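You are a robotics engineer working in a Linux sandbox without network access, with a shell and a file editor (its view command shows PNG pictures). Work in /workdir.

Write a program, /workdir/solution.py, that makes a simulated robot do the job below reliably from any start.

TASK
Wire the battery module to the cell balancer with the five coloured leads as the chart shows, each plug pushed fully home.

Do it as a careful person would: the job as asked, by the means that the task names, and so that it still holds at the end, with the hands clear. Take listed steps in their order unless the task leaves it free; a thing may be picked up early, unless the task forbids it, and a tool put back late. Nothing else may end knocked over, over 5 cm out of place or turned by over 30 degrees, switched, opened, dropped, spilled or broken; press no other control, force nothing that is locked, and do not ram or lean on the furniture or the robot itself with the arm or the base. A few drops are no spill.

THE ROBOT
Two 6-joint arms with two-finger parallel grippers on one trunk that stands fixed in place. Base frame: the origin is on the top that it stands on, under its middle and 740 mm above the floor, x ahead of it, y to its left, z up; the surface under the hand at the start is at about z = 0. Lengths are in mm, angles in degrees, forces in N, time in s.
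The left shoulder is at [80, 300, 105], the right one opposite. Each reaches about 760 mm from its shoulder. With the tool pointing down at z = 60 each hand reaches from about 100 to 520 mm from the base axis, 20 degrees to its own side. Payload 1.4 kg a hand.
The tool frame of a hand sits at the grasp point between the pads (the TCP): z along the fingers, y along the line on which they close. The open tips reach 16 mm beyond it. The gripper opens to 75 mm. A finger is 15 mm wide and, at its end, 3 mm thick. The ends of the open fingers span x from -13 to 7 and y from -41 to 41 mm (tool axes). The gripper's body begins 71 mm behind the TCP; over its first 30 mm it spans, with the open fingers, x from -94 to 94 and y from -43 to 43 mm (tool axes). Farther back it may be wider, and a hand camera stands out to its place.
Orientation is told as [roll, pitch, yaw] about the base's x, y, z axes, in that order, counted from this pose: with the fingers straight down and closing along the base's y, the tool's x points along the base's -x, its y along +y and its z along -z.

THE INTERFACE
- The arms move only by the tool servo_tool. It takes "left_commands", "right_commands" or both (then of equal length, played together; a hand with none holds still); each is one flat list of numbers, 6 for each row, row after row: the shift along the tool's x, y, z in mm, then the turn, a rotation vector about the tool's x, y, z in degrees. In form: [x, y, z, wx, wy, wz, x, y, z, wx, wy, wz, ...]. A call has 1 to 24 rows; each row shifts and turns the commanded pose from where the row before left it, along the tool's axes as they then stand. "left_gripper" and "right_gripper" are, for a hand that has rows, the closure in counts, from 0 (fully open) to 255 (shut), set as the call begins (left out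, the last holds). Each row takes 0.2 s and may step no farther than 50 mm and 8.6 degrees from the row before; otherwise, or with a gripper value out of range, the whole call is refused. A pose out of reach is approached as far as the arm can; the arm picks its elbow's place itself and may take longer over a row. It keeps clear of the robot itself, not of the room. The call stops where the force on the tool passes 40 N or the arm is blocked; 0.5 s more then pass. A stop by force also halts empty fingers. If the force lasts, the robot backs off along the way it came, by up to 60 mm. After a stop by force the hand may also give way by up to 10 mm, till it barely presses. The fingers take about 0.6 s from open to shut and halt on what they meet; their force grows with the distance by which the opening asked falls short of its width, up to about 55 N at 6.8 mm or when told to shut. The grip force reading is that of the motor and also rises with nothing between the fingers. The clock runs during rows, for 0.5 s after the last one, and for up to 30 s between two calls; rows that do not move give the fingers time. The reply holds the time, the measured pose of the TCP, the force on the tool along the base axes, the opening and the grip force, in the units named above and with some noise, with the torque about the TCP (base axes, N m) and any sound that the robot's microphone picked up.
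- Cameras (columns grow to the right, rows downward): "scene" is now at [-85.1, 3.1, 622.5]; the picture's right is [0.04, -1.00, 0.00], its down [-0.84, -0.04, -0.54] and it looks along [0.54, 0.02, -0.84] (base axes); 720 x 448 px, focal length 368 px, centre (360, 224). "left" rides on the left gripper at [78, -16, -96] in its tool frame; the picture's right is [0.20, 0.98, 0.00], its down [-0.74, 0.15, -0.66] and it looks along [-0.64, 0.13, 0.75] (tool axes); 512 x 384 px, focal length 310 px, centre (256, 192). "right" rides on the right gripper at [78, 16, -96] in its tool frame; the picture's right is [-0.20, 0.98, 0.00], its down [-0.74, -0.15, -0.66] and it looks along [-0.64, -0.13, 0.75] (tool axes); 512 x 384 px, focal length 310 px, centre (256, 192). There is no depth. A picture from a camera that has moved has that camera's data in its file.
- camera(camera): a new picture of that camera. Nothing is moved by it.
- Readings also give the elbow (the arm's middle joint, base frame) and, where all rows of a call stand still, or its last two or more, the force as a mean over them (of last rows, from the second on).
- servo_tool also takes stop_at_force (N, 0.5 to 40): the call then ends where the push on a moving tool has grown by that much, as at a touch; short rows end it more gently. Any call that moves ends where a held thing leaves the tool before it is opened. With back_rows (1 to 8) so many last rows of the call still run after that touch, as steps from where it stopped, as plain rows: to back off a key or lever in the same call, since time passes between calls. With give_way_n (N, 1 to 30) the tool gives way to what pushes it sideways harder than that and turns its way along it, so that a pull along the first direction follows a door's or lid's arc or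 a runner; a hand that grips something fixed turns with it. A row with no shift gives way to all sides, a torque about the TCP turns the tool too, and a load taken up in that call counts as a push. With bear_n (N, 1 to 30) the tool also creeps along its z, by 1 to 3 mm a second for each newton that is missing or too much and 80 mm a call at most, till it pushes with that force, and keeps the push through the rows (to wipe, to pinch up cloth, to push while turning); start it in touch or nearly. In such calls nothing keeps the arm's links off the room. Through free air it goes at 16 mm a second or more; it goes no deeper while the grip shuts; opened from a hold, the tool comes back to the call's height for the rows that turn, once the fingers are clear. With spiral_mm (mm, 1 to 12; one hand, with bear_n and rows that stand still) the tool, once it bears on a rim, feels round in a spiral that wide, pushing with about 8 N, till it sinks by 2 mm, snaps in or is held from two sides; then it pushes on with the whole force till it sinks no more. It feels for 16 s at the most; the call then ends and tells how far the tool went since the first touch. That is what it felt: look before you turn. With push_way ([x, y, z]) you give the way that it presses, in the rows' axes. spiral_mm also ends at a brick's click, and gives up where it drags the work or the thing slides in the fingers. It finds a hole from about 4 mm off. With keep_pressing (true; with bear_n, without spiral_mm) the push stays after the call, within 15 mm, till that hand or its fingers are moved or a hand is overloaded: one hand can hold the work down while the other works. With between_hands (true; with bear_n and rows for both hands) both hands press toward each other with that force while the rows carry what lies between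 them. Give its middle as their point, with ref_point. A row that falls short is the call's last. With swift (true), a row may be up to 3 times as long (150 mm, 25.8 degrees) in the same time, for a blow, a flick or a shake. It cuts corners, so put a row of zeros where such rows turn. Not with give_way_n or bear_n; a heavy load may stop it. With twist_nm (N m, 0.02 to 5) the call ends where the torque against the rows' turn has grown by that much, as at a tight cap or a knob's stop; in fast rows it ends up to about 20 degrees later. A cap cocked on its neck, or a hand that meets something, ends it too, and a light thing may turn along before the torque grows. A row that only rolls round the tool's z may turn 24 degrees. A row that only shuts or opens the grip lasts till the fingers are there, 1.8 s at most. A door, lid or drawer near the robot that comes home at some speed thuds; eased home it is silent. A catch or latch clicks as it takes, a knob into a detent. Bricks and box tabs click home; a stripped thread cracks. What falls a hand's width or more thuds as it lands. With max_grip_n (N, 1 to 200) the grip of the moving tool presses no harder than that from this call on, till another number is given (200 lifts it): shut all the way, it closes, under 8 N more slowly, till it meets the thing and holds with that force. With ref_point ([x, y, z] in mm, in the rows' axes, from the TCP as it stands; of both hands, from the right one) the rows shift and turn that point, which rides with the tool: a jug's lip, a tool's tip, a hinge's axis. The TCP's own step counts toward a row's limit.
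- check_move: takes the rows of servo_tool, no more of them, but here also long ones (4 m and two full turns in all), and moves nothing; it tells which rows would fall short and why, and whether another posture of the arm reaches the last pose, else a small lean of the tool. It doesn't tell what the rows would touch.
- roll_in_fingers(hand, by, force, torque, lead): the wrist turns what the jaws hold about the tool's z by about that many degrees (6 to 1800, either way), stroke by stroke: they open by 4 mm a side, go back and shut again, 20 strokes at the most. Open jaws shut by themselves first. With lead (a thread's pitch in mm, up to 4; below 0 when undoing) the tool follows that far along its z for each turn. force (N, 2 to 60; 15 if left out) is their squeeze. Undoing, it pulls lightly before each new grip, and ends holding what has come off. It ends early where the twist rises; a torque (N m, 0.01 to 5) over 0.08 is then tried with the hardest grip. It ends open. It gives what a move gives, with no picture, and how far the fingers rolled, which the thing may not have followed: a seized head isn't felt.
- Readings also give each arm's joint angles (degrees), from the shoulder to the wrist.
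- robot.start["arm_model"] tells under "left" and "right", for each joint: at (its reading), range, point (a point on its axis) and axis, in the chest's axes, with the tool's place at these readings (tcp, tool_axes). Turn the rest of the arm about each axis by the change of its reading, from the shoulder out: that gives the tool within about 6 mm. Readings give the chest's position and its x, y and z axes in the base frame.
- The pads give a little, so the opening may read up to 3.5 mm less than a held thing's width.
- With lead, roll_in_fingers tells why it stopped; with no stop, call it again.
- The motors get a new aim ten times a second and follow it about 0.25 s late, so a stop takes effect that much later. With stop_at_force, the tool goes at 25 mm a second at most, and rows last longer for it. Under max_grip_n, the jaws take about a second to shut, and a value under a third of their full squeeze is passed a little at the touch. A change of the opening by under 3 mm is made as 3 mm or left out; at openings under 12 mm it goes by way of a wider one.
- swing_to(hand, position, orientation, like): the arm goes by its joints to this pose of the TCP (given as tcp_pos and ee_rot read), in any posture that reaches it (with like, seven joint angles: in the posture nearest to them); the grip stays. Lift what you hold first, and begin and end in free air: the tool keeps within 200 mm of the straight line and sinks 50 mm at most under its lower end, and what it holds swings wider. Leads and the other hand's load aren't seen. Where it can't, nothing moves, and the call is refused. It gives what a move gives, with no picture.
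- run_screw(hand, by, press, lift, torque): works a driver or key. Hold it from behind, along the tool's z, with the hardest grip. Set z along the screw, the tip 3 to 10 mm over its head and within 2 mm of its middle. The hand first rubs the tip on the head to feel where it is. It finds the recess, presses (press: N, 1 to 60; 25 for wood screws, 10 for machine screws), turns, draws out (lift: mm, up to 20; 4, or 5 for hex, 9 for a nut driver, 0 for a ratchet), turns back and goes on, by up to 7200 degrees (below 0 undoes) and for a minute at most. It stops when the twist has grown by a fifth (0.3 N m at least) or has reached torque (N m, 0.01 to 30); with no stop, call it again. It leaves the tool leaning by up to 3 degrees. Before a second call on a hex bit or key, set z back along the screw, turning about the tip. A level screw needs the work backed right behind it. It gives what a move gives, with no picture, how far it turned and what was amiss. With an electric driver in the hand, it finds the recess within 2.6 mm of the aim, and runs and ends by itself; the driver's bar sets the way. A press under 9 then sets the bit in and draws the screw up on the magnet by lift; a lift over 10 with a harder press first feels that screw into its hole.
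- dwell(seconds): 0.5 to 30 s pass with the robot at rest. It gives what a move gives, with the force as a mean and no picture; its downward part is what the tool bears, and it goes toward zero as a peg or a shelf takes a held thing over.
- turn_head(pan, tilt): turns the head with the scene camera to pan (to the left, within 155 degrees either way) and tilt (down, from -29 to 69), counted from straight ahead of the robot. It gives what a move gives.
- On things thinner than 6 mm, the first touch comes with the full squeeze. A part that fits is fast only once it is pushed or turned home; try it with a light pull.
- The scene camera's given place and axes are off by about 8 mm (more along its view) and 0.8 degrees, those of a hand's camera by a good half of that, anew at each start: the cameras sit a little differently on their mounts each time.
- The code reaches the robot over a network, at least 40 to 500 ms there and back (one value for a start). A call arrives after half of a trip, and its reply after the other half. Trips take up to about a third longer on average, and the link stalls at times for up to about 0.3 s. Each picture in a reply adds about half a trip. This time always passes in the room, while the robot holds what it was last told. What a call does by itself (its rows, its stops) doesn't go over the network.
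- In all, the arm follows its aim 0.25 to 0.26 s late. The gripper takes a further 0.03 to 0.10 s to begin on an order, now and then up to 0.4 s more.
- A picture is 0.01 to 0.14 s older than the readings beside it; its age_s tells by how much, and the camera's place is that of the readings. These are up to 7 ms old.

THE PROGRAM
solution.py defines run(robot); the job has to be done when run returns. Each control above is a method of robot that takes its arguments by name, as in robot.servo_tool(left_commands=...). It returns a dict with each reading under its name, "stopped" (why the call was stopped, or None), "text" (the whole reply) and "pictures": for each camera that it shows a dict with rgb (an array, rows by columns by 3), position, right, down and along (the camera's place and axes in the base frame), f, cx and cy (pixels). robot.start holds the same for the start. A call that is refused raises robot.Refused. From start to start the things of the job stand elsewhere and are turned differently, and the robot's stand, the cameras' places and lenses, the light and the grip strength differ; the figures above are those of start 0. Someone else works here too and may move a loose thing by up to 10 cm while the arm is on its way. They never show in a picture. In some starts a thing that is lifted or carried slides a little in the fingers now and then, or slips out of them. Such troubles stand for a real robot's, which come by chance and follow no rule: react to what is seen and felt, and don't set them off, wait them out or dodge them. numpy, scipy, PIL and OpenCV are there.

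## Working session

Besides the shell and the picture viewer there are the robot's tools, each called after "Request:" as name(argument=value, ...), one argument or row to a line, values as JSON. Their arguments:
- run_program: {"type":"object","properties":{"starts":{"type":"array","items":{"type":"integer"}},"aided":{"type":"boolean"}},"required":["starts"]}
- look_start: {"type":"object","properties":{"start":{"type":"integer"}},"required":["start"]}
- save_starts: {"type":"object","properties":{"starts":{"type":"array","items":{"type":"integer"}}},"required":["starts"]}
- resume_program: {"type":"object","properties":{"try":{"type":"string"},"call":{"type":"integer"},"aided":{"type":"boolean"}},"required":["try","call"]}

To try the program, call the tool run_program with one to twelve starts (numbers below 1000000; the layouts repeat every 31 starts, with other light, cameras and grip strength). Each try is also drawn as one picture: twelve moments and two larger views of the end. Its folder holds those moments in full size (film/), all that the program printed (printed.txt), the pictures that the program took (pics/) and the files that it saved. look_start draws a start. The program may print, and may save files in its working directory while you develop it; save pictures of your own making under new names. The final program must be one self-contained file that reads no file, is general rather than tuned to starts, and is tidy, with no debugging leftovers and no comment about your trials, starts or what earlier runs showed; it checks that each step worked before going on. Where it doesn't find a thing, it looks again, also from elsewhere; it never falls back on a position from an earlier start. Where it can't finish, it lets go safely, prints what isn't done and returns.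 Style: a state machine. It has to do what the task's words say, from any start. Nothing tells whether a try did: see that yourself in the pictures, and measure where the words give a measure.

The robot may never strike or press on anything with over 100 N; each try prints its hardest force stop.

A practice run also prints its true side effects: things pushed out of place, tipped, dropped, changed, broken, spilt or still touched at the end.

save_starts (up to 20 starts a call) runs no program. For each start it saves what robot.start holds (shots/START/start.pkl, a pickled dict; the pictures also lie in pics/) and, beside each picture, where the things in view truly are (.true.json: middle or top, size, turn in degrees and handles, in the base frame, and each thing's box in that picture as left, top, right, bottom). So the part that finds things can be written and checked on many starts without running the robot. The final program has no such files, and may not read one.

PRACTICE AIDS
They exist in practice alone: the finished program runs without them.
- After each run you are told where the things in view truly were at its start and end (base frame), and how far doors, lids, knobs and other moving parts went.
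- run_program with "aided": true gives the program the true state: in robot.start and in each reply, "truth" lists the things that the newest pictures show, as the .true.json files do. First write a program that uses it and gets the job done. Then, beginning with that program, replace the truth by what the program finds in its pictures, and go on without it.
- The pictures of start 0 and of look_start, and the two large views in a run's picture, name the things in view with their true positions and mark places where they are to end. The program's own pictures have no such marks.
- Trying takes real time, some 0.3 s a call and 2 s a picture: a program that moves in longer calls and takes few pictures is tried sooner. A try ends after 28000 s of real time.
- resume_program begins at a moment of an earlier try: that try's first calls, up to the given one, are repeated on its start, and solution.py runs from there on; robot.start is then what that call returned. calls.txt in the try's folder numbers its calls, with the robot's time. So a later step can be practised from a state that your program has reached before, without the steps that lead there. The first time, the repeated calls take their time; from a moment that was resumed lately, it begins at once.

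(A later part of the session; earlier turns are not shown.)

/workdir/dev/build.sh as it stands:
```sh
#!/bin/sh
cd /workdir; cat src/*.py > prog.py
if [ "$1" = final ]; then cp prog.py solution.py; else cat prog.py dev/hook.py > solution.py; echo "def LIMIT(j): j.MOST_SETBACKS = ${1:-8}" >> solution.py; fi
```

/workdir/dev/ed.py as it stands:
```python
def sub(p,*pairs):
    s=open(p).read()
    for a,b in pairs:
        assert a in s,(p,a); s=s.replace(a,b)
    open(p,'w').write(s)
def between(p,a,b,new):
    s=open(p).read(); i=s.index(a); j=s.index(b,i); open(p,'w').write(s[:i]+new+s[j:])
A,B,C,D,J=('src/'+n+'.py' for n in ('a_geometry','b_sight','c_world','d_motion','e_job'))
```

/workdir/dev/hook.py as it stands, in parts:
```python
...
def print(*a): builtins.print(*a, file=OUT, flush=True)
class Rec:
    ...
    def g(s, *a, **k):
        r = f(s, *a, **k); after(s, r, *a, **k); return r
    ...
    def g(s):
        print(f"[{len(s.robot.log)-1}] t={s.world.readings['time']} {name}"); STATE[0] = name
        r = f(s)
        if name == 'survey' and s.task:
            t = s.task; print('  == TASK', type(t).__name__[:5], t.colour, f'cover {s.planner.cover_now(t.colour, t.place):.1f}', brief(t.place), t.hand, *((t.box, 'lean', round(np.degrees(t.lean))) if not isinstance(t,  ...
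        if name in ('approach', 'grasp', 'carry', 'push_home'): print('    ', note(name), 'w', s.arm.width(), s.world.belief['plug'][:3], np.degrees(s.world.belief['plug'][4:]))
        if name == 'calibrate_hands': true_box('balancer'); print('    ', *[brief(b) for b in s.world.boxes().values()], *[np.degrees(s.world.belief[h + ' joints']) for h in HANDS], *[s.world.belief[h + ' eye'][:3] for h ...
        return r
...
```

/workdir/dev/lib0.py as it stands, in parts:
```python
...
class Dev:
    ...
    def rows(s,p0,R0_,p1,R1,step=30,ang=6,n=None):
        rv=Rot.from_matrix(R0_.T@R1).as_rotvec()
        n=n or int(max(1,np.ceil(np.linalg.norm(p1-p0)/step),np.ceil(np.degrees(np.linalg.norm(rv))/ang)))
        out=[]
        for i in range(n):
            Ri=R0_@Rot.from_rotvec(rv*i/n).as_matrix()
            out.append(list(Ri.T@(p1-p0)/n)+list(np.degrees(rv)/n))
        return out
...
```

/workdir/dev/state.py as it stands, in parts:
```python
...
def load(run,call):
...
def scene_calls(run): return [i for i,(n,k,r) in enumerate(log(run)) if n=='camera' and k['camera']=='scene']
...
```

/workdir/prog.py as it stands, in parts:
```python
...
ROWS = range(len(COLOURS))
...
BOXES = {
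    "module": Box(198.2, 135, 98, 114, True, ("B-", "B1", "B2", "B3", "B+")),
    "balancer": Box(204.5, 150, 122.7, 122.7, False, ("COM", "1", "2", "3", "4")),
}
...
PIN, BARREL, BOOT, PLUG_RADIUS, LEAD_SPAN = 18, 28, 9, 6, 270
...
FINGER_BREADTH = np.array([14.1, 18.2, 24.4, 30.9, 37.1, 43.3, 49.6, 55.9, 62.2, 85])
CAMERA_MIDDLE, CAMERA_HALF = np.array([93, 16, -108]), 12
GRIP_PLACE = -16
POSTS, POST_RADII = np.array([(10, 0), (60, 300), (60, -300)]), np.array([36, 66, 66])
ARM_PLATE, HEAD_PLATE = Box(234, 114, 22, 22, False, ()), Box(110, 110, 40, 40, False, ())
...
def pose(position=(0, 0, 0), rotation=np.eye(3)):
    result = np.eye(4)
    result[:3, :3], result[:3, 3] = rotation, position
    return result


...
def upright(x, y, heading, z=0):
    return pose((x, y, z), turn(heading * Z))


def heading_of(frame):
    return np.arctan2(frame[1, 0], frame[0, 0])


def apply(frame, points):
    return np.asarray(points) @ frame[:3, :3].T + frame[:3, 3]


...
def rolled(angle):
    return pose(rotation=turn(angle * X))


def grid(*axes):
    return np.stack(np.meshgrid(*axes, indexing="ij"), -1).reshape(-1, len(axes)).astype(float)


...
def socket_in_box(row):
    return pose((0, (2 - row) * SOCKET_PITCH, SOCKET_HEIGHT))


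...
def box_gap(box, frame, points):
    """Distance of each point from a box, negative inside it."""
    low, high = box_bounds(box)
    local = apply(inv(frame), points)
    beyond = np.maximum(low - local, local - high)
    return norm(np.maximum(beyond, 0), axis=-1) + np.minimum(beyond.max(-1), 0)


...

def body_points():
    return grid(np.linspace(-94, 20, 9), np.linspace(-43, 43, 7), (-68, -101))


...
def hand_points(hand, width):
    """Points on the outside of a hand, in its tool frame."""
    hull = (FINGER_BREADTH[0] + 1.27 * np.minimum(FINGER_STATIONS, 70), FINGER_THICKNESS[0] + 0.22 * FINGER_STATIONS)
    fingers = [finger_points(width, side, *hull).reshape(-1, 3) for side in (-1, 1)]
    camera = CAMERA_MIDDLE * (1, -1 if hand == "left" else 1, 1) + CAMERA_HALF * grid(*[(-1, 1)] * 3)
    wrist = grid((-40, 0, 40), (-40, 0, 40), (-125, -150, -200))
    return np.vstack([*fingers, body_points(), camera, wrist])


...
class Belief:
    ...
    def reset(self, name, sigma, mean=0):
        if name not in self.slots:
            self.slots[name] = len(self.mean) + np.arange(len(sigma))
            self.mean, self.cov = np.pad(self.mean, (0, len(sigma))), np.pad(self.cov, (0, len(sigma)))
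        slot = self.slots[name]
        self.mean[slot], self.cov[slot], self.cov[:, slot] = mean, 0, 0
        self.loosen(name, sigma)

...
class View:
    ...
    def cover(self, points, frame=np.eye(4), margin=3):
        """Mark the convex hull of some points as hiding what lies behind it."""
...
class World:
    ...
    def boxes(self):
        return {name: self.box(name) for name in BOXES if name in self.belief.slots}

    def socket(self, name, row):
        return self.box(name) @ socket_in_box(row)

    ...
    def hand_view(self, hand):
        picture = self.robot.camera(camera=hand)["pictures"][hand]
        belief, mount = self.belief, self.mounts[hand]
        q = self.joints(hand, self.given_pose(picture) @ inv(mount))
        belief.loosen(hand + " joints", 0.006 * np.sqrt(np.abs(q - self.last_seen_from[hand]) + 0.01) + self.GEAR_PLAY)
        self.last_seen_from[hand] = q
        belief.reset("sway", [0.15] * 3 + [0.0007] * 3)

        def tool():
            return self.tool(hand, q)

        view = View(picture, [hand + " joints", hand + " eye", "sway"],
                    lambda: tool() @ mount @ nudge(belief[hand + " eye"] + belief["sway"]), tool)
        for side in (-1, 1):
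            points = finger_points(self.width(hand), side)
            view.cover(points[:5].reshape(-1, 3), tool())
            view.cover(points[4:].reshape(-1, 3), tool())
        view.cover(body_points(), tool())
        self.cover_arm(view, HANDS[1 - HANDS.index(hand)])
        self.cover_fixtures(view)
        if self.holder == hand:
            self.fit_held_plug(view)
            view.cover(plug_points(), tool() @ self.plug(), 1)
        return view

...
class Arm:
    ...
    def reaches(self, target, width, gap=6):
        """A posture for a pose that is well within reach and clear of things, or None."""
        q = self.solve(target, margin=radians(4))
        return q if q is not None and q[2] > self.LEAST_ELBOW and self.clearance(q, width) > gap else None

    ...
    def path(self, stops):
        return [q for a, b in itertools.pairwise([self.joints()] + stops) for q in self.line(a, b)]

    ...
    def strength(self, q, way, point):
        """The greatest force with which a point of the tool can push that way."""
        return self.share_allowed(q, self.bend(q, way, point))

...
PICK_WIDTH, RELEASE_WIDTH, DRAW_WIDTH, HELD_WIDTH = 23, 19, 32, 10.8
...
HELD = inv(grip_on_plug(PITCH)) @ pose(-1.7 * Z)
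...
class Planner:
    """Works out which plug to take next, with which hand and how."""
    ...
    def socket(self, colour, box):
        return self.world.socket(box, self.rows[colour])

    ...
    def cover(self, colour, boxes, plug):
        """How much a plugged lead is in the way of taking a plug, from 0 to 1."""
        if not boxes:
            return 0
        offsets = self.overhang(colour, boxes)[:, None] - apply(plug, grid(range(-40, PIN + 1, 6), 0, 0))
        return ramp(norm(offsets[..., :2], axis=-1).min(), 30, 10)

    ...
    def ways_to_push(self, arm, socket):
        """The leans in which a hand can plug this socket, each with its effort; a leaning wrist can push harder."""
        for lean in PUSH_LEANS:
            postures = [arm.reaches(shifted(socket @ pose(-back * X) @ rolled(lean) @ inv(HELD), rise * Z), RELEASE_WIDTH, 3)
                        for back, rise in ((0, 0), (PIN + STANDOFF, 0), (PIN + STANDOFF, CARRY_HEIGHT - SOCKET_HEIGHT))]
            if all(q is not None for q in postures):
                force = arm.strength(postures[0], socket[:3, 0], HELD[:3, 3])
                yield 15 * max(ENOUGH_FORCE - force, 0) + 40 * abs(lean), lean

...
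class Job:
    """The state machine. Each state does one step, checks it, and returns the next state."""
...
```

```bash
cd /workdir && cat dev/tq.py dev/pushes.py; python3 dev/pushes.py 016 | cut -c1-220
```

```text
# tq.py RUN HAND call... : joint leads implied by the force reading
import pickle,sys,glob; sys.path.insert(0,'.')
from prog import *
np.set_printoptions(suppress=True,precision=1,linewidth=200)
d=glob.glob(f'runs/{sys.argv[1]}*')[0]; L=pickle.load(open(d+'/log.pkl','rb')); h=sys.argv[2]; c=Chain(L[0][2],h)
for i in map(int,sys.argv[3:]):
    r=L[i][2]; q=radians(r[h+'_joint angles'])[Chain.JOINTS]; W=np.r_[r[h+'_contact_force'],1000*np.array(r[h+'_wrist_torque'])]
    print(i,'q',np.degrees(q),'lead',np.degrees(-c.jacobian(q).T@W/Arm.STIFFNESS),'F',W[:3],'T',W[3:]/1000)
# pushes.py RUN... : per insertion, the true depth / force reading at each push
import sys,glob,re
for d in sorted(sum([glob.glob(f'runs/{a}*') for a in sys.argv[1:]],[])):
    print(d); line=''
    for l in open(d+'/out.txt'):
        l=re.sub(r'\[ +','[',l)
        if '== TASK' in l:
            if line: print(line)
            w=l.split(); line=f"{w[3][:3]} {w[10][0]}{w[11][0]}{w[13]:>3}" if w[2]!='Drawi' else 'draw'
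        m=re.search(r'push \((\d+), (-?\d+), (-?\d+)\) tip \[(\S+) .*?(?:true \[(\S+) .*)?F \[(\S+), (\S+), (\S+)\]',l)
        if m:
            f,_,_,b,t,x,y,z=m.groups(); line+=f" |{f}: {float(b):.0f}/{float(t or 'nan'):.0f} {-float(x):.0f},{float(y):.0f}"
        if 'heard snap' in l: line+=' *'
        if '!! stop' in l: line+=' STOP'
        if 'feel' in l and 'False' in l: line+=' MISS'
    print(line)
runs/016_start12
bla lm 30 |4: 9/6 6,1 |10: 17/13 13,1 |15: 21/16 21,3 * |20: 24/18 23,0 |24: 25/18 25,-2
red lm-15 |4: 11/6 7,2 |10: 18/12 11,0
red lm-15 |10: 19/12 14,4 |15: 22/13 19,4 * |20: 26/17 20,2 |24: 28/17 27,3
bla lb  0 |4: 9/7 8,7 |10: 18/14 12,3 * |15: 24/18 19,6 |20: 26/18 23,5
whi rb-30 |4: 3/-0 9,-2 |10: 4/-0 17,-4 MISS |4: 8/7 7,-4 |10: 15/13 12,1
whi lb  0 |10: 19/13 13,6 |15: 21/14 18,4 |20: 23/14 20,3 * |24: 28/18 22,0 |27: 29/18 27,6
whi rm  0
whi rm  0
whi lm 30 |4: 8/6 7,2 |10: 15/12 12,2 |15: 18/14 21,3 * |20: 23/18 24,2 |24: 23/18 25,-2
blu rb-42 |4: 12/12 5,-1 |10: 14/14 9,-2 MISS |4: 10/12 6,-0 |10: 15/17 9,-1 * |15: 17/18 20,-3 |20: 18/18 27,-4
blu rm-30 |4: 13/-44 6,-6 |10: 17/-41 12,-8 * |15: 22/-37 19,-7 |20: 23/-37 23,-8
yel lm 15 |4: 10/5 6,3 |10: 18/12 11,4 * |15: 24/18 19,5 |20: 26/18 22,0
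yel lb  0 |4: 11/-49 7,7 |10: 19/-42 12,7 |15: 22/-41 19,7 * |20: 28/-37 20,2 |24: 29/-37 27,9
runs/016_start2
bla lm 15 |4: 9/8 6,1 |10: 14/12 15,1 * |15: 20/18 16,-2 |20: 22/18 24,0
red lm-15 |4: 10/6 8,4 |10: 17/12 12,1
red lm-15 |10: 17/12 14,5 |15: 20/13 21,5 |20: 22/13 24,4 * |24: 27/18 25,2 |27: 28/18 30,4
bla lb  0 |4: 10/7 7,5 |10: 17/13 11,3 |15: 22/17 19,6 * |20: 25/18 22,5 |24: 26/18 26,4
whi rb-42 |4: 12/9 5,2 |10: 17/14 12,-3
whi lb  0 |10: 18/14 9,-2 |15: 21/15 17,5 * |20: 26/18 24,9 |24: 28/18 22,-2
whi rm-15 |4: 2/-1 8,-3 |10: 3/-1 18,-9 MISS |4: 2/-1 7,-0 |10: 3/-0 18,-7 MISS |4: 1/-0 10,-7 |10: 2/-0 17,-8 MISS |4: 1/-0 11,-5 |10: 3/-0 18,-7 MISS |4: 5/4 12,-7 |10: 8/5 18,-8 MISS |4: -2/-0 10,-6 MISS |4: 0/-0 10,-
draw
whi lm  0
whi rm-15 |4: 14/-44 6,-6 |10: 20/-39 10,-0 * |15: 23/-37 20,-8 |20: 24/-37 24,-7
red rb-42 |4: 10/8 7,-2 |10: 15/13 13,-2 |15: 20/17 18,-2 * |20: 22/18 31,-10 |24: 22/18 34,-9
yel lm  0 |4: 9/6 8,3 |10: 17/13 13,1 |15: 20/14 20,3 * |20: 24/18 20,-0 |24: 26/18 30,3
yel rb-42 |4: 10/9 8,-4 |10: 15/13 13,-3 |15: 17/14 27,-10 |20: 17/14 32,-9 |24: 18/14 33,-7 STOP |27: 12/11 1,3
yel lb-15 |10: 21/12 13,8 |15: 25/14 18,7 * |20: 31/18 14,-6 |24: 32/18 21,1
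blu rb-42 |4: 10/7 7,-3 |10: 17/14 11,-4 |15: 18/14 31,-10 STOP
blu lb-15 |10: 19/12 13,8 * |15: 28/18 16,6 |20: 30/18 22,6
runs/016_start6
bla rm  0 |4: 8/6 8,-11 |10: 17/13 10,-0 |15: 20/14 20,-11 |20: 23/15 23,-4 * |24: 27/18 28,-7 |27: 28/18 32,-6
red lm  0 |4: 11/10 7,3 |10: 16/14 12,3
red rm  0 |10: 19/15 10,1 * |15: 23/18 17,-3 |20: 24/18 21,-1
bla lb  0
bla rb-15 |4: 12/9 5,-0 |10: 18/13 12,-4 * |15: 24/18 18,-1 |20: 25/18 22,-1
whi rb-30 |4: 11/7 6,-4 |10: 18/13 10,-5
whi lb  0 |10: 19/14 9,-3 |15: 21/14 18,6 * |20: 26/18 19,1 |24: 27/18 25,4
draw
blu rb-42 |4: 11/7 4,-3 |10: 17/13 8,-4 |15: 20/16 21,-5 |20: 21/16 27,-12 |24: 21/16 32,-10 |27: 22/16 33,-11 STOP |30: 15/12 0,2
blu lb  0 |10: 19/14 9,2 * |15: 25/18 16,3 |20: 27/18 23,10
yel lm 30 |4: 2/1 10,3 |10: 3/1 18,3 MISS |4: 12/12 3,-0 |10: 15/14 10,4 * |15: 19/17 12,3 |20: 21/18 22,4
red rb-42 |4: 9/-46 7,-1 |10: 13/-43 13,-3 |15: 16/-41 23,-3 |20: 19/-38 24,-3 * |24: 20/-38 35,-11
whi rm  0 |4: 8/7 7,-2 |10: 15/13 13,-5 |15: 18/14 18,-5 * |20: 24/18 25,-10 |24: 24/18 25,-2
blu rm  0 |4: 11/6 6,-3 |10: 18/12 11,-4 |15: 22/14 20,-6 * |20: 27/18 21,-6 |24: 28/18 25,-5
runs/016_start9
bla lm 42 |4: 2/-1 11,-1 |10: 3/-1 19,-0 MISS |4: 7/6 8,1 |10: 14/12 13,1 |15: 17/13 22,1 * |20: 22/17 24,0 |24: 22/17 29,2
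bla lb  0 |4: 11/7 6,1 |10: 18/13 13,4
bla lb  0 |10: 19/14 13,5 * |15: 25/18 17,4 |20: 26/18 21,4
red lm  0 |4: 3/-0 15,4 |10: 5/-0 22,4 MISS |4: 4/2 13,2 |10: 5/2 25,6 MISS |4: 3/3 14,5 |10: 13/11 18,7 |15: 15/12 25,6 |20: 17/13 31,8 |24: 18/13 35,6 * STOP |30: 18/17 -1,-1
whi rb  0 |4: 13/11 6,-4 |10: 18/15 11,-4
whi lb  0 * |22: 26/18 23,3 |15: 25/18 15,2
whi rm 15
whi lm 30
blu rm  0 |4: 9/7 9,-7 |10: 17/13 14,-7 * |15: 23/18 19,-6 |20: 25/18 24,-9
blu lb  0 |4: 9/6 7,5 |10: 16/12 11,1 |15: 18/13 22,7 * |20: 26/18 20,-1 |24: 26/18 26,5
red lb  0
red rb-30
draw
yel lm 30 |4: -1/-4 18,5 MISS |4: -0/-4 18,4 MISS |4: 3/-1 15,5 |10: 4/-1 24,8 MISS |4: -4/-6 23,7 MISS |4: 2/-2 16,6 |10: 6/-0 17,-0 MISS |4: -3/-7 20,6 MISS |4: 5/-0 11,2 |10: 6/-0 21,0 MISS |4: 2/-1 18,8 |10: 4/-0 25,
yel lm 30 |4: -2/-6 21,6 MISS |4: -3/-7 20,6 MISS |4: 5/0 11,1 |10: 6/0 21,4 MISS |4: -10/-14 28,8 MISS |4: -8/-14 22,5 MISS |4: -4/-11 22,7 MISS STOP |4: 1/-1 0,-1 |10: 4/-0 19,0 MISS |4: -13/-17 30,8 |15: 4/-1 16,-3 |2
yel lm 30 |4: -2/-4 19,6 MISS |4: 0/-4 18,5 MISS |4: 3/0 13,3 |10: 4/0 21,6 MISS |4: -4/-6 20,7 MISS |4: 10/6 9,6 |10: 17/12 14,5 |15: 20/14 24,8 STOP |20: 19/15 -0,-0
```

```bash
cd /workdir && cat > tmp/p.py <<'EOF'
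import sys; sys.path.insert(0,'dev')
from ed import *
sub(A,('''def body_points():
    return grid(np.linspace(-94, 20, 9), np.linspace(-43, 43, 7), (-68, -101))
''','''def shell_points(low, high, step=9):
    """Points all over the outside of a block."""
    points = grid(*[np.linspace(a, b, int((b - a) / step) + 2) for a, b in zip(low, high)])
    return points[((points == low) | (points == high)).any(1)]
'''),
('''CAMERA_MIDDLE, CAMERA_HALF = np.array([93, 16, -108]), 12
''','''CAMERA_MIDDLE, CAMERA_HALF = np.array([93, 16, -108]), 12
BODY, WRIST = ((-94, -43, -101), (20, 43, -57)), ((-40, -40, -200), (40, 40, -110))
'''),
('''    camera = CAMERA_MIDDLE * (1, -1 if hand == "left" else 1, 1) + CAMERA_HALF * grid(*[(-1, 1)] * 3)
    wrist = grid((-40, 0, 40), (-40, 0, 40), (-125, -150, -200))
    return np.vstack([*fingers, body_points(), camera, wrist])
''','''    camera = CAMERA_MIDDLE * (1, -1 if hand == "left" else 1, 1)
    return np.vstack([*fingers, shell_points(camera - CAMERA_HALF, camera + CAMERA_HALF), shell_points(*BODY), shell_points(*WRIST, 16)])
'''))
sub(C,('view.cover(body_points(), tool())','view.cover(shell_points(*BODY) - 11 * Z, tool())'))
EOF
python3 tmp/p.py && sh dev/build.sh && cat > dev/gapq.py <<'EOF'
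# gapq.py RUN... : modelled gap to the boxes against the wrist torque, per insertion (last pushes)
import sys,pickle,glob; sys.path.insert(0,'.')
from prog import *
np.set_printoptions(suppress=True,precision=0,linewidth=220)
ROW=dict(black=0,white=1,yellow=2,blue=3,red=4)
for d in sorted(sum([glob.glob(f'runs/{a}*') for a in sys.argv[1:]],[])):
    L=pickle.load(open(d+'/log.pkl','rb')); R=pickle.load(open(d+'/rec.pkl','rb'))
    mod=[t for t in L[0][2]['truth'] if 'module' in t['name']][0]; M=upright(*mod['centre'][:2],radians(mod['yaw']+90))@pose(-67.5*X)
    Bp=pickle.load(open('tmp/boxes.pkl','rb'))[int(d.split('start')[1])%31][1]; Bl=upright(min((419.5,369.5),key=lambda v:abs(v-Bp[0,3])),round((Bp[1,3]+38)/50)*50-38,0)
    print(d); key=None; rows=[]
    def flush():
        if rows:
            i=int(np.argmax([r[0] for r in rows])); g=min(rows,key=lambda r:r[1])
            print(' ',key[:3],round(np.degrees(key[3])),f'maxT {rows[i][0]:.2f} gap there {rows[i][1]:.1f} at {rows[i][2]} {rows[i][3]} | min gap {g[1]:.1f} T {g[0]:.2f} | planned {plan:.1f}')
    for r in R:
        if r['kind']!='push' or r['tru'] is None or abs(apply(r['tru'],PIN*X)[0])>25 or L[r['call']][2]['stopped']: continue
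        k=(r['colour'],r['hand'],r['box'],r['lean'])
        if k!=key: flush(); key=k; rows=[]
        S=(M if r['box']=='module' else Bl)@socket_in_box(ROW[r['colour']])
        bel=r['bel'].copy(); bel[:3,3]+=apply(r['tru'],PIN*X)-apply(bel,PIN*X) if r['tru'][0,0]>0 else 0
        tool=S@bel@inv(r['plug']); H=hand_points(r['hand'],11)
        gs={n:box_gap(BOXES[n],F,apply(tool,H)) for n,F in (('module',M),('balancer',Bl))}; n=min(gs,key=lambda n:gs[n].min())
        plan=min(box_gap(BOXES[m],F,apply(S@rolled(r['lean'])@inv(HELD),H)).min() for m,F in (('module',M),('balancer',Bl)))
        T=np.array(L[r['call']][2][r['hand']+'_wrist_torque']); F=np.array(L[r['call']][2][r['hand']+'_contact_force'])
        rows.append((norm(T),gs[n].min(),H[gs[n].argmin()],n[:3]))
    flush()
EOF
python3 dev/gapq.py 015 016
```

```text
runs/015_start0
  ('red', 'left', 'module') 15 maxT 2.69 gap there 9.5 at [-76. -43. -57.] bal | min gap 9.5 T 2.69 | planned 1.4
  ('black', 'left', 'module') 42 maxT 2.75 gap there 1.7 at [-94. -43. -57.] mod | min gap 0.7 T 2.54 | planned -1.2
  ('red', 'left', 'balancer') 0 maxT 0.32 gap there 11.7 at [-7. -7. 12.] bal | min gap 11.7 T 0.32 | planned 9.0
  ('white', 'right', 'module') 0 maxT 0.22 gap there 12.0 at [-7.  7. 12.] mod | min gap 12.0 T 0.22 | planned 9.0
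  ('black', 'left', 'balancer') 0 maxT 0.25 gap there 9.4 at [-7. -7. 12.] bal | min gap 9.4 T 0.25 | planned 9.0
  ('white', 'left', 'balancer') 0 maxT 0.31 gap there 10.2 at [-7. -7. 12.] bal | min gap 10.2 T 0.31 | planned 9.0
  ('red', 'right', 'module') 0 maxT 0.28 gap there 8.2 at [-7.  7. 12.] mod | min gap 8.2 T 0.28 | planned 9.0
  ('blue', 'right', 'balancer') -15 maxT 0.39 gap there 10.9 at [-7.  7. 12.] bal | min gap 10.9 T 0.39 | planned 8.5
  ('blue', 'right', 'module') 0 maxT 0.24 gap there 10.2 at [-7.  7. 12.] mod | min gap 10.2 T 0.24 | planned 9.0
  ('yellow', 'left', 'module') 30 maxT 0.28 gap there 8.7 at [-94. -43. -57.] mod | min gap 6.9 T 0.27 | planned 5.0
runs/015_start3
  ('red', 'left', 'module') 0 maxT 0.18 gap there 5.9 at [-56. -11. -34.] mod | min gap 5.9 T 0.18 | planned 9.0
  ('white', 'right', 'balancer') -30 maxT 0.32 gap there 9.3 at [-7.  7. 12.] bal | min gap 9.3 T 0.32 | planned 7.2
  ('red', 'right', 'balancer') -42 maxT 2.96 gap there 2.7 at [-94.  43. -57.] bal | min gap 2.7 T 2.96 | planned -1.2
  ('black', 'right', 'module') 0 maxT 0.25 gap there 10.1 at [-56.  11. -34.] mod | min gap 10.1 T 0.25 | planned 9.0
  ('black', 'left', 'balancer') 0 maxT 0.20 gap there 9.4 at [-7. -7. 12.] bal | min gap 9.4 T 0.20 | planned 9.0
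  ('white', 'right', 'module') 0 maxT 0.19 gap there 16.2 at [-7. -7. 12.] mod | min gap 9.4 T 0.16 | planned 9.0
  ('blue', 'right', 'balancer') -42 maxT 2.36 gap there 0.9 at [-94.  43. -57.] bal | min gap 0.9 T 2.36 | planned -1.2
  ('yellow', 'left', 'module') 30 maxT 0.37 gap there 5.2 at [-94. -43. -57.] mod | min gap 5.2 T 0.37 | planned 5.0
  ('yellow', 'left', 'balancer') 0 maxT 0.18 gap there 11.6 at [-56. -11. -34.] bal | min gap 8.9 T 0.11 | planned 9.0
runs/016_start12
  ('black', 'left', 'module') 30 maxT 0.26 gap there 3.1 at [-94. -43. -57.] mod | min gap 3.1 T 0.22 | planned 5.0
  ('red', 'left', 'module') -15 maxT 0.49 gap there 10.0 at [-15. -43. -57.] bal | min gap 9.8 T 0.20 | planned 9.0
  ('black', 'left', 'balancer') 0 maxT 0.21 gap there 11.1 at [-56. -11. -34.] bal | min gap 11.1 T 0.21 | planned 9.0
  ('white', 'right', 'balancer') -30 maxT 0.18 gap there 19.4 at [-94.  17. -57.] bal | min gap 12.3 T 0.16 | planned 7.2
  ('white', 'left', 'balancer') 0 maxT 0.44 gap there 10.3 at [-56. -11. -34.] bal | min gap 10.3 T 0.40 | planned 9.0
  ('white', 'left', 'module') 30 maxT 0.39 gap there 5.1 at [-94. -43. -57.] mod | min gap 5.1 T 0.39 | planned 5.0
  ('blue', 'right', 'balancer') -42 maxT 0.33 gap there -1.5 at [-94.  43. -57.] bal | min gap -1.5 T 0.33 | planned -1.2
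  ('yellow', 'left', 'module') 15 maxT 0.52 gap there 11.0 at [-56. -11. -34.] mod | min gap 11.0 T 0.52 | planned 9.0
runs/016_start2
  ('black', 'left', 'module') 15 maxT 0.35 gap there 10.6 at [-7. -7. 12.] mod | min gap 10.6 T 0.35 | planned 9.0
  ('red', 'left', 'module') -15 maxT 0.44 gap there 4.4 at [-24. -43. -57.] bal | min gap 4.1 T 0.31 | planned 7.5
  ('black', 'left', 'balancer') 0 maxT 0.29 gap there 8.8 at [-56. -11. -34.] bal | min gap 8.7 T 0.22 | planned 9.0
  ('white', 'right', 'balancer') -42 maxT 0.21 gap there 12.7 at [-94.  -9. -57.] bal | min gap 10.5 T 0.16 | planned 7.4
  ('white', 'left', 'balancer') 0 maxT 0.28 gap there 8.9 at [-56. -11. -34.] bal | min gap 8.8 T 0.26 | planned 9.0
  ('white', 'right', 'module') -15 maxT 0.33 gap there 18.4 at [-56. -11. -34.] mod | min gap 16.8 T 0.15 | planned 9.0
  ('red', 'right', 'balancer') -42 maxT 3.67 gap there 2.0 at [-94.  43. -57.] bal | min gap 2.0 T 3.27 | planned -1.2
  ('yellow', 'left', 'module') 0 maxT 0.28 gap there 10.5 at [-56. -11. -34.] mod | min gap 10.5 T 0.28 | planned 9.0
  ('yellow', 'right', 'balancer') -42 maxT 3.98 gap there 1.7 at [-94.  26. -57.] bal | min gap 1.7 T 3.98 | planned -1.2
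  ('yellow', 'left', 'balancer') -15 maxT 0.34 gap there 10.8 at [-7. -7. 12.] bal | min gap 10.8 T 0.28 | planned 8.5
  ('blue', 'right', 'balancer') -42 maxT 4.40 gap there 3.6 at [-94.  43. -57.] bal | min gap 3.5 T 0.13 | planned -1.2
  ('blue', 'left', 'balancer') -15 maxT 0.28 gap there 11.0 at [-56. -11. -34.] bal | min gap 10.7 T 0.15 | planned 8.5
runs/016_start6
  ('black', 'right', 'module') 0 maxT 0.46 gap there 10.8 at [-7.  7. 12.] mod | min gap 10.8 T 0.46 | planned 9.0
  ('red', 'left', 'module') 0 maxT 0.10 gap there 18.2 at [-56. -11. -34.] mod | min gap 14.7 T 0.09 | planned 9.0
  ('red', 'right', 'module') 0 maxT 0.35 gap there 9.3 at [-56.  11. -34.] mod | min gap 9.3 T 0.24 | planned 9.0
  ('black', 'right', 'balancer') -15 maxT 0.21 gap there 10.4 at [-66.   6. -43.] bal | min gap 10.3 T 0.19 | planned 8.5
  ('white', 'right', 'balancer') -30 maxT 0.14 gap there 2.2 at [-85.  43. -57.] mod | min gap 2.2 T 0.14 | planned 0.6
  ('white', 'left', 'balancer') 0 maxT 0.34 gap there 10.5 at [-56. -11. -34.] bal | min gap 10.4 T 0.30 | planned 9.0
  ('blue', 'right', 'balancer') -42 maxT 3.61 gap there 2.0 at [-94.  43. -57.] bal | min gap 2.0 T 3.32 | planned -1.2
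  ('blue', 'left', 'balancer') 0 maxT 0.20 gap there 8.6 at [-56. -11. -34.] bal | min gap 8.4 T 0.19 | planned 9.0
  ('yellow', 'left', 'module') 30 maxT 0.28 gap there 19.4 at [-94. -43. -57.] mod | min gap 8.1 T 0.18 | planned 5.0
  ('white', 'right', 'module') 0 maxT 0.33 gap there 7.1 at [-56.  11. -34.] mod | min gap 7.0 T 0.21 | planned 9.0
  ('blue', 'right', 'module') 0 maxT 0.35 gap there 9.1 at [-56.  11. -34.] mod | min gap 9.0 T 0.27 | planned 9.0
runs/016_start9
  ('black', 'left', 'module') 42 maxT 0.34 gap there 0.4 at [-94. -43. -57.] mod | min gap 0.4 T 0.33 | planned -1.2
  ('black', 'left', 'balancer') 0 maxT 0.28 gap there 11.7 at [-56. -11. -34.] bal | min gap 11.5 T 0.22 | planned 9.0
  ('red', 'left', 'module') 0 maxT 1.85 gap there 2.4 at [-50. -43. -57.] bal | min gap -3.8 T 1.74 | planned -2.7
  ('white', 'right', 'balancer') 0 maxT 0.11 gap there 12.7 at [-7.  7. 12.] bal | min gap 12.7 T 0.11 | planned 9.0
  ('white', 'left', 'balancer') 0 maxT 0.38 gap there 10.2 at [-56. -11. -34.] bal | min gap 10.2 T 0.38 | planned 9.0
  ('blue', 'right', 'module') 0 maxT 0.10 gap there 7.7 at [-7.  7. 12.] mod | min gap 7.7 T 0.10 | planned 9.0
  ('blue', 'left', 'balancer') 0 maxT 0.42 gap there 12.5 at [-7. -7. 12.] bal | min gap 12.4 T 0.29 | planned 9.0
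  ('yellow', 'left', 'module') 30 maxT 3.95 gap there 0.3 at [-94. -43. -66.] bal | min gap -2.7 T 3.37 | planned 2.8
```

```bash
cd /workdir && sed -i 's/RELEASE_WIDTH, 3)$/RELEASE_WIDTH, 4.5)/' src/e_job.py && grep -n "RELEASE_WIDTH, 4.5" src/e_job.py && sh dev/build.sh && cat > dev/opts.py <<'EOF'
# opts.py: per layout and socket, the best push per hand (lean:strength)
import sys,pickle; sys.path.insert(0,'.')
from prog import *
import prog
BX=pickle.load(open('tmp/boxes.pkl','rb'))
def job_for(n):
    class R: start=pickle.load(open(f'shots/{n}/start.pkl','rb'))
    j=Job(R()); w=j.world
    for name,F in zip(('module','balancer'),BX[n]): w.belief.reset(name,(1,1,.01),(F[0,3],F[1,3],heading_of(F)))
    j.planner=Planner(w,j.arms,dict(black=0,white=1,yellow=2,blue=3,red=4)); return j
if __name__=='__main__':
  for n in range(31):
    j=job_for(n); line=f'{n:2d} '
    for box in BOXES:
        for row in ROWS:
            S=j.world.socket(box,row); cell=''
            for h,arm in j.arms.items():
                o=min(j.planner.ways_to_push(arm,S),default=None)
                if o:
                    q=arm.reaches(S@rolled(o[1])@inv(HELD),RELEASE_WIDTH,0); cell+=f'{h[0]}{np.degrees(o[1]):+.0f}:{arm.strength(q,S[:3,0],HELD[:3,3]):.0f}'
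            line+=f'{cell:17s}'
        line+='|'
    print(line)
EOF
time python3 dev/opts.py
```

```text
122:            postures = [arm.reaches(shifted(socket @ pose(-back * X) @ rolled(lean) @ inv(HELD), rise * Z), RELEASE_WIDTH, 4.5)
 0 l+30:29r+15:34   l+30:31r+0:35    l+30:32r+0:35    l+15:30r+0:36    l+0:30r+0:37     |l+0:39r+0:37     l+0:38r+0:34     l+0:37r+0:32     l+0:36r-15:32    l+0:35r-15:30    |
 1 l+30:31r+0:39    l+30:32r+0:37    l+30:34r+0:35    l+15:32r+0:33    l+0:32r+0:31     |l+0:38r-15:31    l+0:39r-30:34    l+0:38r-15:28    l+0:37r+42:29    l-15:35r+42:29   |
 2 l+15:32r+0:32    l+0:32r-15:32    l+0:34r-30:35    l+0:36r-30:33    l-15:37r-30:31   |l+0:39r-30:33    l+0:37r-42:36    l-15:36r-15:26   l-15:35r+42:29   r+42:29          |
 3 l+30:31r+0:39    l+30:33r+0:39    l+30:35r+0:36    l+15:33r+0:34    l+0:32r+0:32     |l+0:38r-15:31    l+0:39r-30:34    l+0:38r-15:28    l+0:37r+42:29    l-15:35r+42:29   |
 4 l+30:34r+0:39    l+15:32r+0:38    l+15:34r+0:36    l+0:34r+0:34     l-15:35r-15:34   |l+0:39r+0:36     l+0:38r+0:34     l+0:37r-15:34    l+0:36r-15:32    l+0:35r-15:30    |
 5 l+30:34r+0:39    l+15:32r+0:38    l+0:31r+0:36     l+0:34r+0:34     l+0:36r+0:32     |l+0:38r-15:32    l+0:39r-15:30    l+0:38r-15:28    l+0:37r+42:29    l-15:35r+42:29   |
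 6 l+30:31r+0:36    l+30:32r+0:37    l+30:34r+0:38    l+15:32r+0:39    l+0:32r+0:37     |l+0:38r-15:32    l+0:39r-15:30    l+0:38r-15:28    l+0:37r+42:29    l-15:35r+42:29   |
 7 l-42:29r+15:35   l-42:29r+15:36   l+30:29r+0:38    l+15:27r+0:39    l-30:28r+0:38    |l+0:35r+0:32     l+0:37r-15:32    l+0:40r-15:30    l+0:38r+42:31    l+0:37r+42:30    |
 8 l+30:35r+0:37    l+15:33r+0:35    l+0:32r+0:33     l+0:35r+0:31     l+0:37r-15:32    |l+0:38r-15:32    l+0:39r-30:34    l+0:38r-15:28    l+0:37r+42:29    l-15:35r+42:29   |
 9 l+30:29r+15:37   l+30:31r+15:36   l+30:32r+0:34    l+0:28r+0:33     l-30:31r-15:33   |l+0:32r+0:34     l+0:34r+0:32     l+0:36r-15:33    l+0:38r-15:31    l+0:39r+42:31    |
10 l+30:32r+0:38    l+30:33r+0:39    l+15:31r+0:38    l+15:33r+0:36    l+0:33r+0:34     |l+0:38r-15:32    l+0:39r-30:34    l+0:38r-15:28    l+0:37r+42:29    l-15:35r+42:29   |
11 l+30:29r+15:38   l+30:30r+0:38    l+30:32r+0:36    l+15:30r+0:34    l-30:30r-15:35   |l+0:35r+0:32     l+0:37r-15:33    l+0:39r-15:31    l+0:39r+42:31    l+0:37r+42:30    |
12 l+30:33r+0:34    l+30:35r+0:32    l+15:33r-15:33   l+0:33r-30:35    l-15:34r-30:33   |l+0:38r-15:32    l+0:39r-30:34    l+0:38r-15:28    l+0:37r+42:29    l-15:35r+42:29   |
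13 l+30:31r+0:39    l+30:33r+0:37    l+30:36r+0:35    l+15:33r+0:33    l+0:33r+0:32     |l+0:35r+0:32     l+0:37r-15:32    l+0:39r-15:30    l+0:38r+42:31    l+0:37r+42:30    |
14 l+30:31r+0:36    l+30:32r+0:38    l+30:34r+0:39    l+15:32r+0:38    l+0:32r+0:36     |l+0:38r-15:31    l+0:39r-15:29    l+0:38r-15:28    l+0:37r+42:29    l-15:35r+42:29   |
15 l+30:33r+0:37    l+30:35r+0:38    l+15:33r+0:39    l+0:32r+0:37     l+0:35r+0:35     |l+0:38r-15:31    l+0:39r-15:30    l+0:38r-15:28    l+0:37r+42:29    l-15:35r+42:29   |
16 l-42:29r+30:34   l-42:29r+15:37   l+30:29r+15:38   l+15:27r+0:38    l-30:28r-15:38   |l+0:32r+0:35     l+0:34r+0:33     l+0:36r-15:33    l+0:38r-15:31    l+0:39r+42:31    |
17 l+30:30r+0:38    l+30:32r+0:39    l+30:34r+0:38    l+15:32r+0:36    l+0:31r+0:34     |l+0:38r-15:32    l+0:39r-30:34    l+0:38r-15:28    l+0:37r+42:29    l-15:35r+42:29   |
18 l-42:29r+30:36   l+30:29r+15:36   l+15:27r+0:35    l+0:27r+0:33     l-30:29r-15:33   |l+0:32r+0:35     l+0:34r+0:33     l+0:36r-15:33    l+0:38r-15:31    l+0:39r+42:31    |
19 l+0:32r-15:31    l+0:34r-30:33    l+0:37r-30:32    l+0:39r-30:31    l-30:35r-30:30   |l+0:38r-15:32    l+0:39r-30:34    l+0:38r-15:28    l+0:37r+42:29    l-15:35r+42:29   |
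20 l+30:29r+0:34    l+30:31r+0:35    l+30:33r+0:36    l+30:34r+0:37    l+15:32r+0:38    |l+0:37r-15:32    l+0:39r-15:30    l+0:38r-15:28    l+0:37r+42:29    l-15:35r+42:29   |
21 l+0:39r-30:34    l+0:38r-30:33    l+0:36r-30:31    l+0:35r-30:30    l-15:34r-30:29   |l+0:37r-42:34    l-15:35r-42:33   r-15:24          r+42:29          r+42:30          |
22 l+15:32r+0:36    l+15:34r+0:34    l+0:33r+0:33     l+0:36r-15:33    l+0:38r-15:31    |l+0:38r-15:31    l+0:39r-30:33    l+0:38r-15:28    l+0:37r+42:29    l-15:35r+42:29   |
23 l+30:34r+0:37    l+15:32r+0:35    l+15:34r+0:33    l+0:33r+0:32     l+0:35r-15:32    |l+0:38r-30:35    l+0:39r-30:33    l+0:38r-15:28    l+0:37r+42:29    l-15:35r+42:29   |
24 l+30:31r+0:36    l+30:33r+0:37    l+30:36r+0:38    l+15:33r+0:39    l+0:33r+0:37     |l+0:37r-15:32    l+0:40r-15:30    l+0:38r-15:28    l+0:37r+42:29    l-15:35r+42:29   |
25 l+30:28r+15:34   l+30:30r+0:35    l+30:32r+0:36    l+30:34r+0:37    l+15:32r+0:38    |l+0:35r+0:32     l+0:37r-15:33    l+0:39r-15:31    l+0:39r+42:31    l+0:37r+42:30    |
26 l+30:30r+0:36    l+30:31r+0:37    l+30:33r+0:39    l+15:31r+0:39    l+15:33r+0:36    |l+0:37r-15:32    l+0:40r-30:34    l+0:38r-15:28    l+0:37r+42:29    l-15:35r+42:29   |
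27 l+0:32r-15:31    l+0:34r-30:33    l+0:37r-30:32    l+0:39r-30:31    l-30:35r-30:29   |l+0:38r-15:32    l+0:39r-30:34    l+0:38r-15:28    l+0:37r+42:29    l-15:35r+42:29   |
28 l+0:34r+0:32     l+0:36r-15:33    l+0:38r-30:35    l+0:39r-30:33    l+0:37r-30:31    |l+0:37r-42:35    l-15:35r-42:33   l-15:35r-15:24   r+42:29          r+42:30          |
29 l-42:30r+30:30   l-42:29r+30:30   l-30:26r+15:31   l-30:25          l-30:25          |l-42:29          l-42:29          l+15:23          l+42:30          l+42:31          |
30 l+30:33r+0:37    l+30:35r+0:38    l+15:33r+0:39    l+0:32r+0:38     l+0:35r+0:35     |l+0:38r-15:32    l+0:39r-15:30    l+0:38r-15:28    l+0:37r+42:29    l-15:35r+42:29   |
real	0m45.566s
user	0m45.108s
sys	0m0.119s
```

```bash
cd /workdir && cat dev/pic.py && python3 - <<'EOF'
import sys; sys.path.insert(0,'dev')
from state import *
for r in ('016_start12','016_start6','016_start2','016_start9'): print(r,scene_calls(r))
EOF
python3 dev/pic.py 016_start12 12:150,60,650,400 58:150,60,650,400 83:150,60,650,400 108:150,60,650,400
```

```text
# pic.py RUN call[:x0,y0,x1,y1] ... : recorded pictures side by side (hand pictures turned upright)
import sys,pickle,glob; sys.path.insert(0,'.'); import numpy as np, cv2
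L=pickle.load(open(glob.glob(f'runs/{sys.argv[1]}*')[0]+'/log.pkl','rb')); out=[]
for a in sys.argv[2:]:
    i=int(a.split(':')[0])
    while not L[i][2]['pictures']: i+=1
    c,p=list(L[i][2]['pictures'].items())[0]; im=cv2.imdecode(p['rgb'],1)[...,::-1]; im=(255*(im/255.)**.8).astype(np.uint8)
    if c!='scene': im=im[::-1,::-1]
    if ':' in a: x0,y0,x1,y1=map(int,a.split(':')[1].split(',')); im=im[y0:y1,x0:x1]
    k=min(600/im.shape[1],420/im.shape[0]); im=cv2.resize(im,None,fx=k,fy=k,interpolation=cv2.INTER_CUBIC); im=np.pad(im,((0,420-im.shape[0]),(0,600-im.shape[1]),(0,0)))
    cv2.putText(im,f'{i} {c}',(3,16),0,.55,(255,255,0),1,cv2.LINE_AA); out.append(im)
cols=2 if len(out)<5 else 3; out+=[0*out[0]]*(-len(out)%cols); cv2.imwrite('tmp/a.png',np.vstack([np.hstack(out[i:i+cols]) for i in range(0,len(out),cols)]))
016_start12 [6, 14, 42, 67, 83, 111, 145, 164, 177, 193, 222, 258, 285, 312, 341, 346, 349, 353, 358, 361, 365, 370, 373, 377, 382, 385, 389, 394, 397, 401, 406, 409]
016_start6 [6, 14, 45, 70, 85, 92, 120, 145, 162, 175, 205, 222, 259, 289, 319, 349, 354, 357, 361, 363, 366, 370, 372, 375, 379, 381, 384, 388, 390, 393, 397, 399, 402]
016_start2 [6, 14, 41, 67, 84, 113, 138, 156, 277, 303, 323, 350, 378, 406, 436, 454, 456, 459, 488, 505, 507, 510, 514, 516, 519, 523, 525, 528, 532, 534, 537]
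016_start9 [6, 14, 51, 76, 91, 139, 164, 178, 185, 194, 222, 252, 270, 290, 304, 427, 516]
```

```bash
cd /workdir && python3 dev/pic.py 016_start12 14:150,60,650,400 83:150,60,650,400 164:150,60,650,400 341:150,60,650,400
```

```text
(no output)
```

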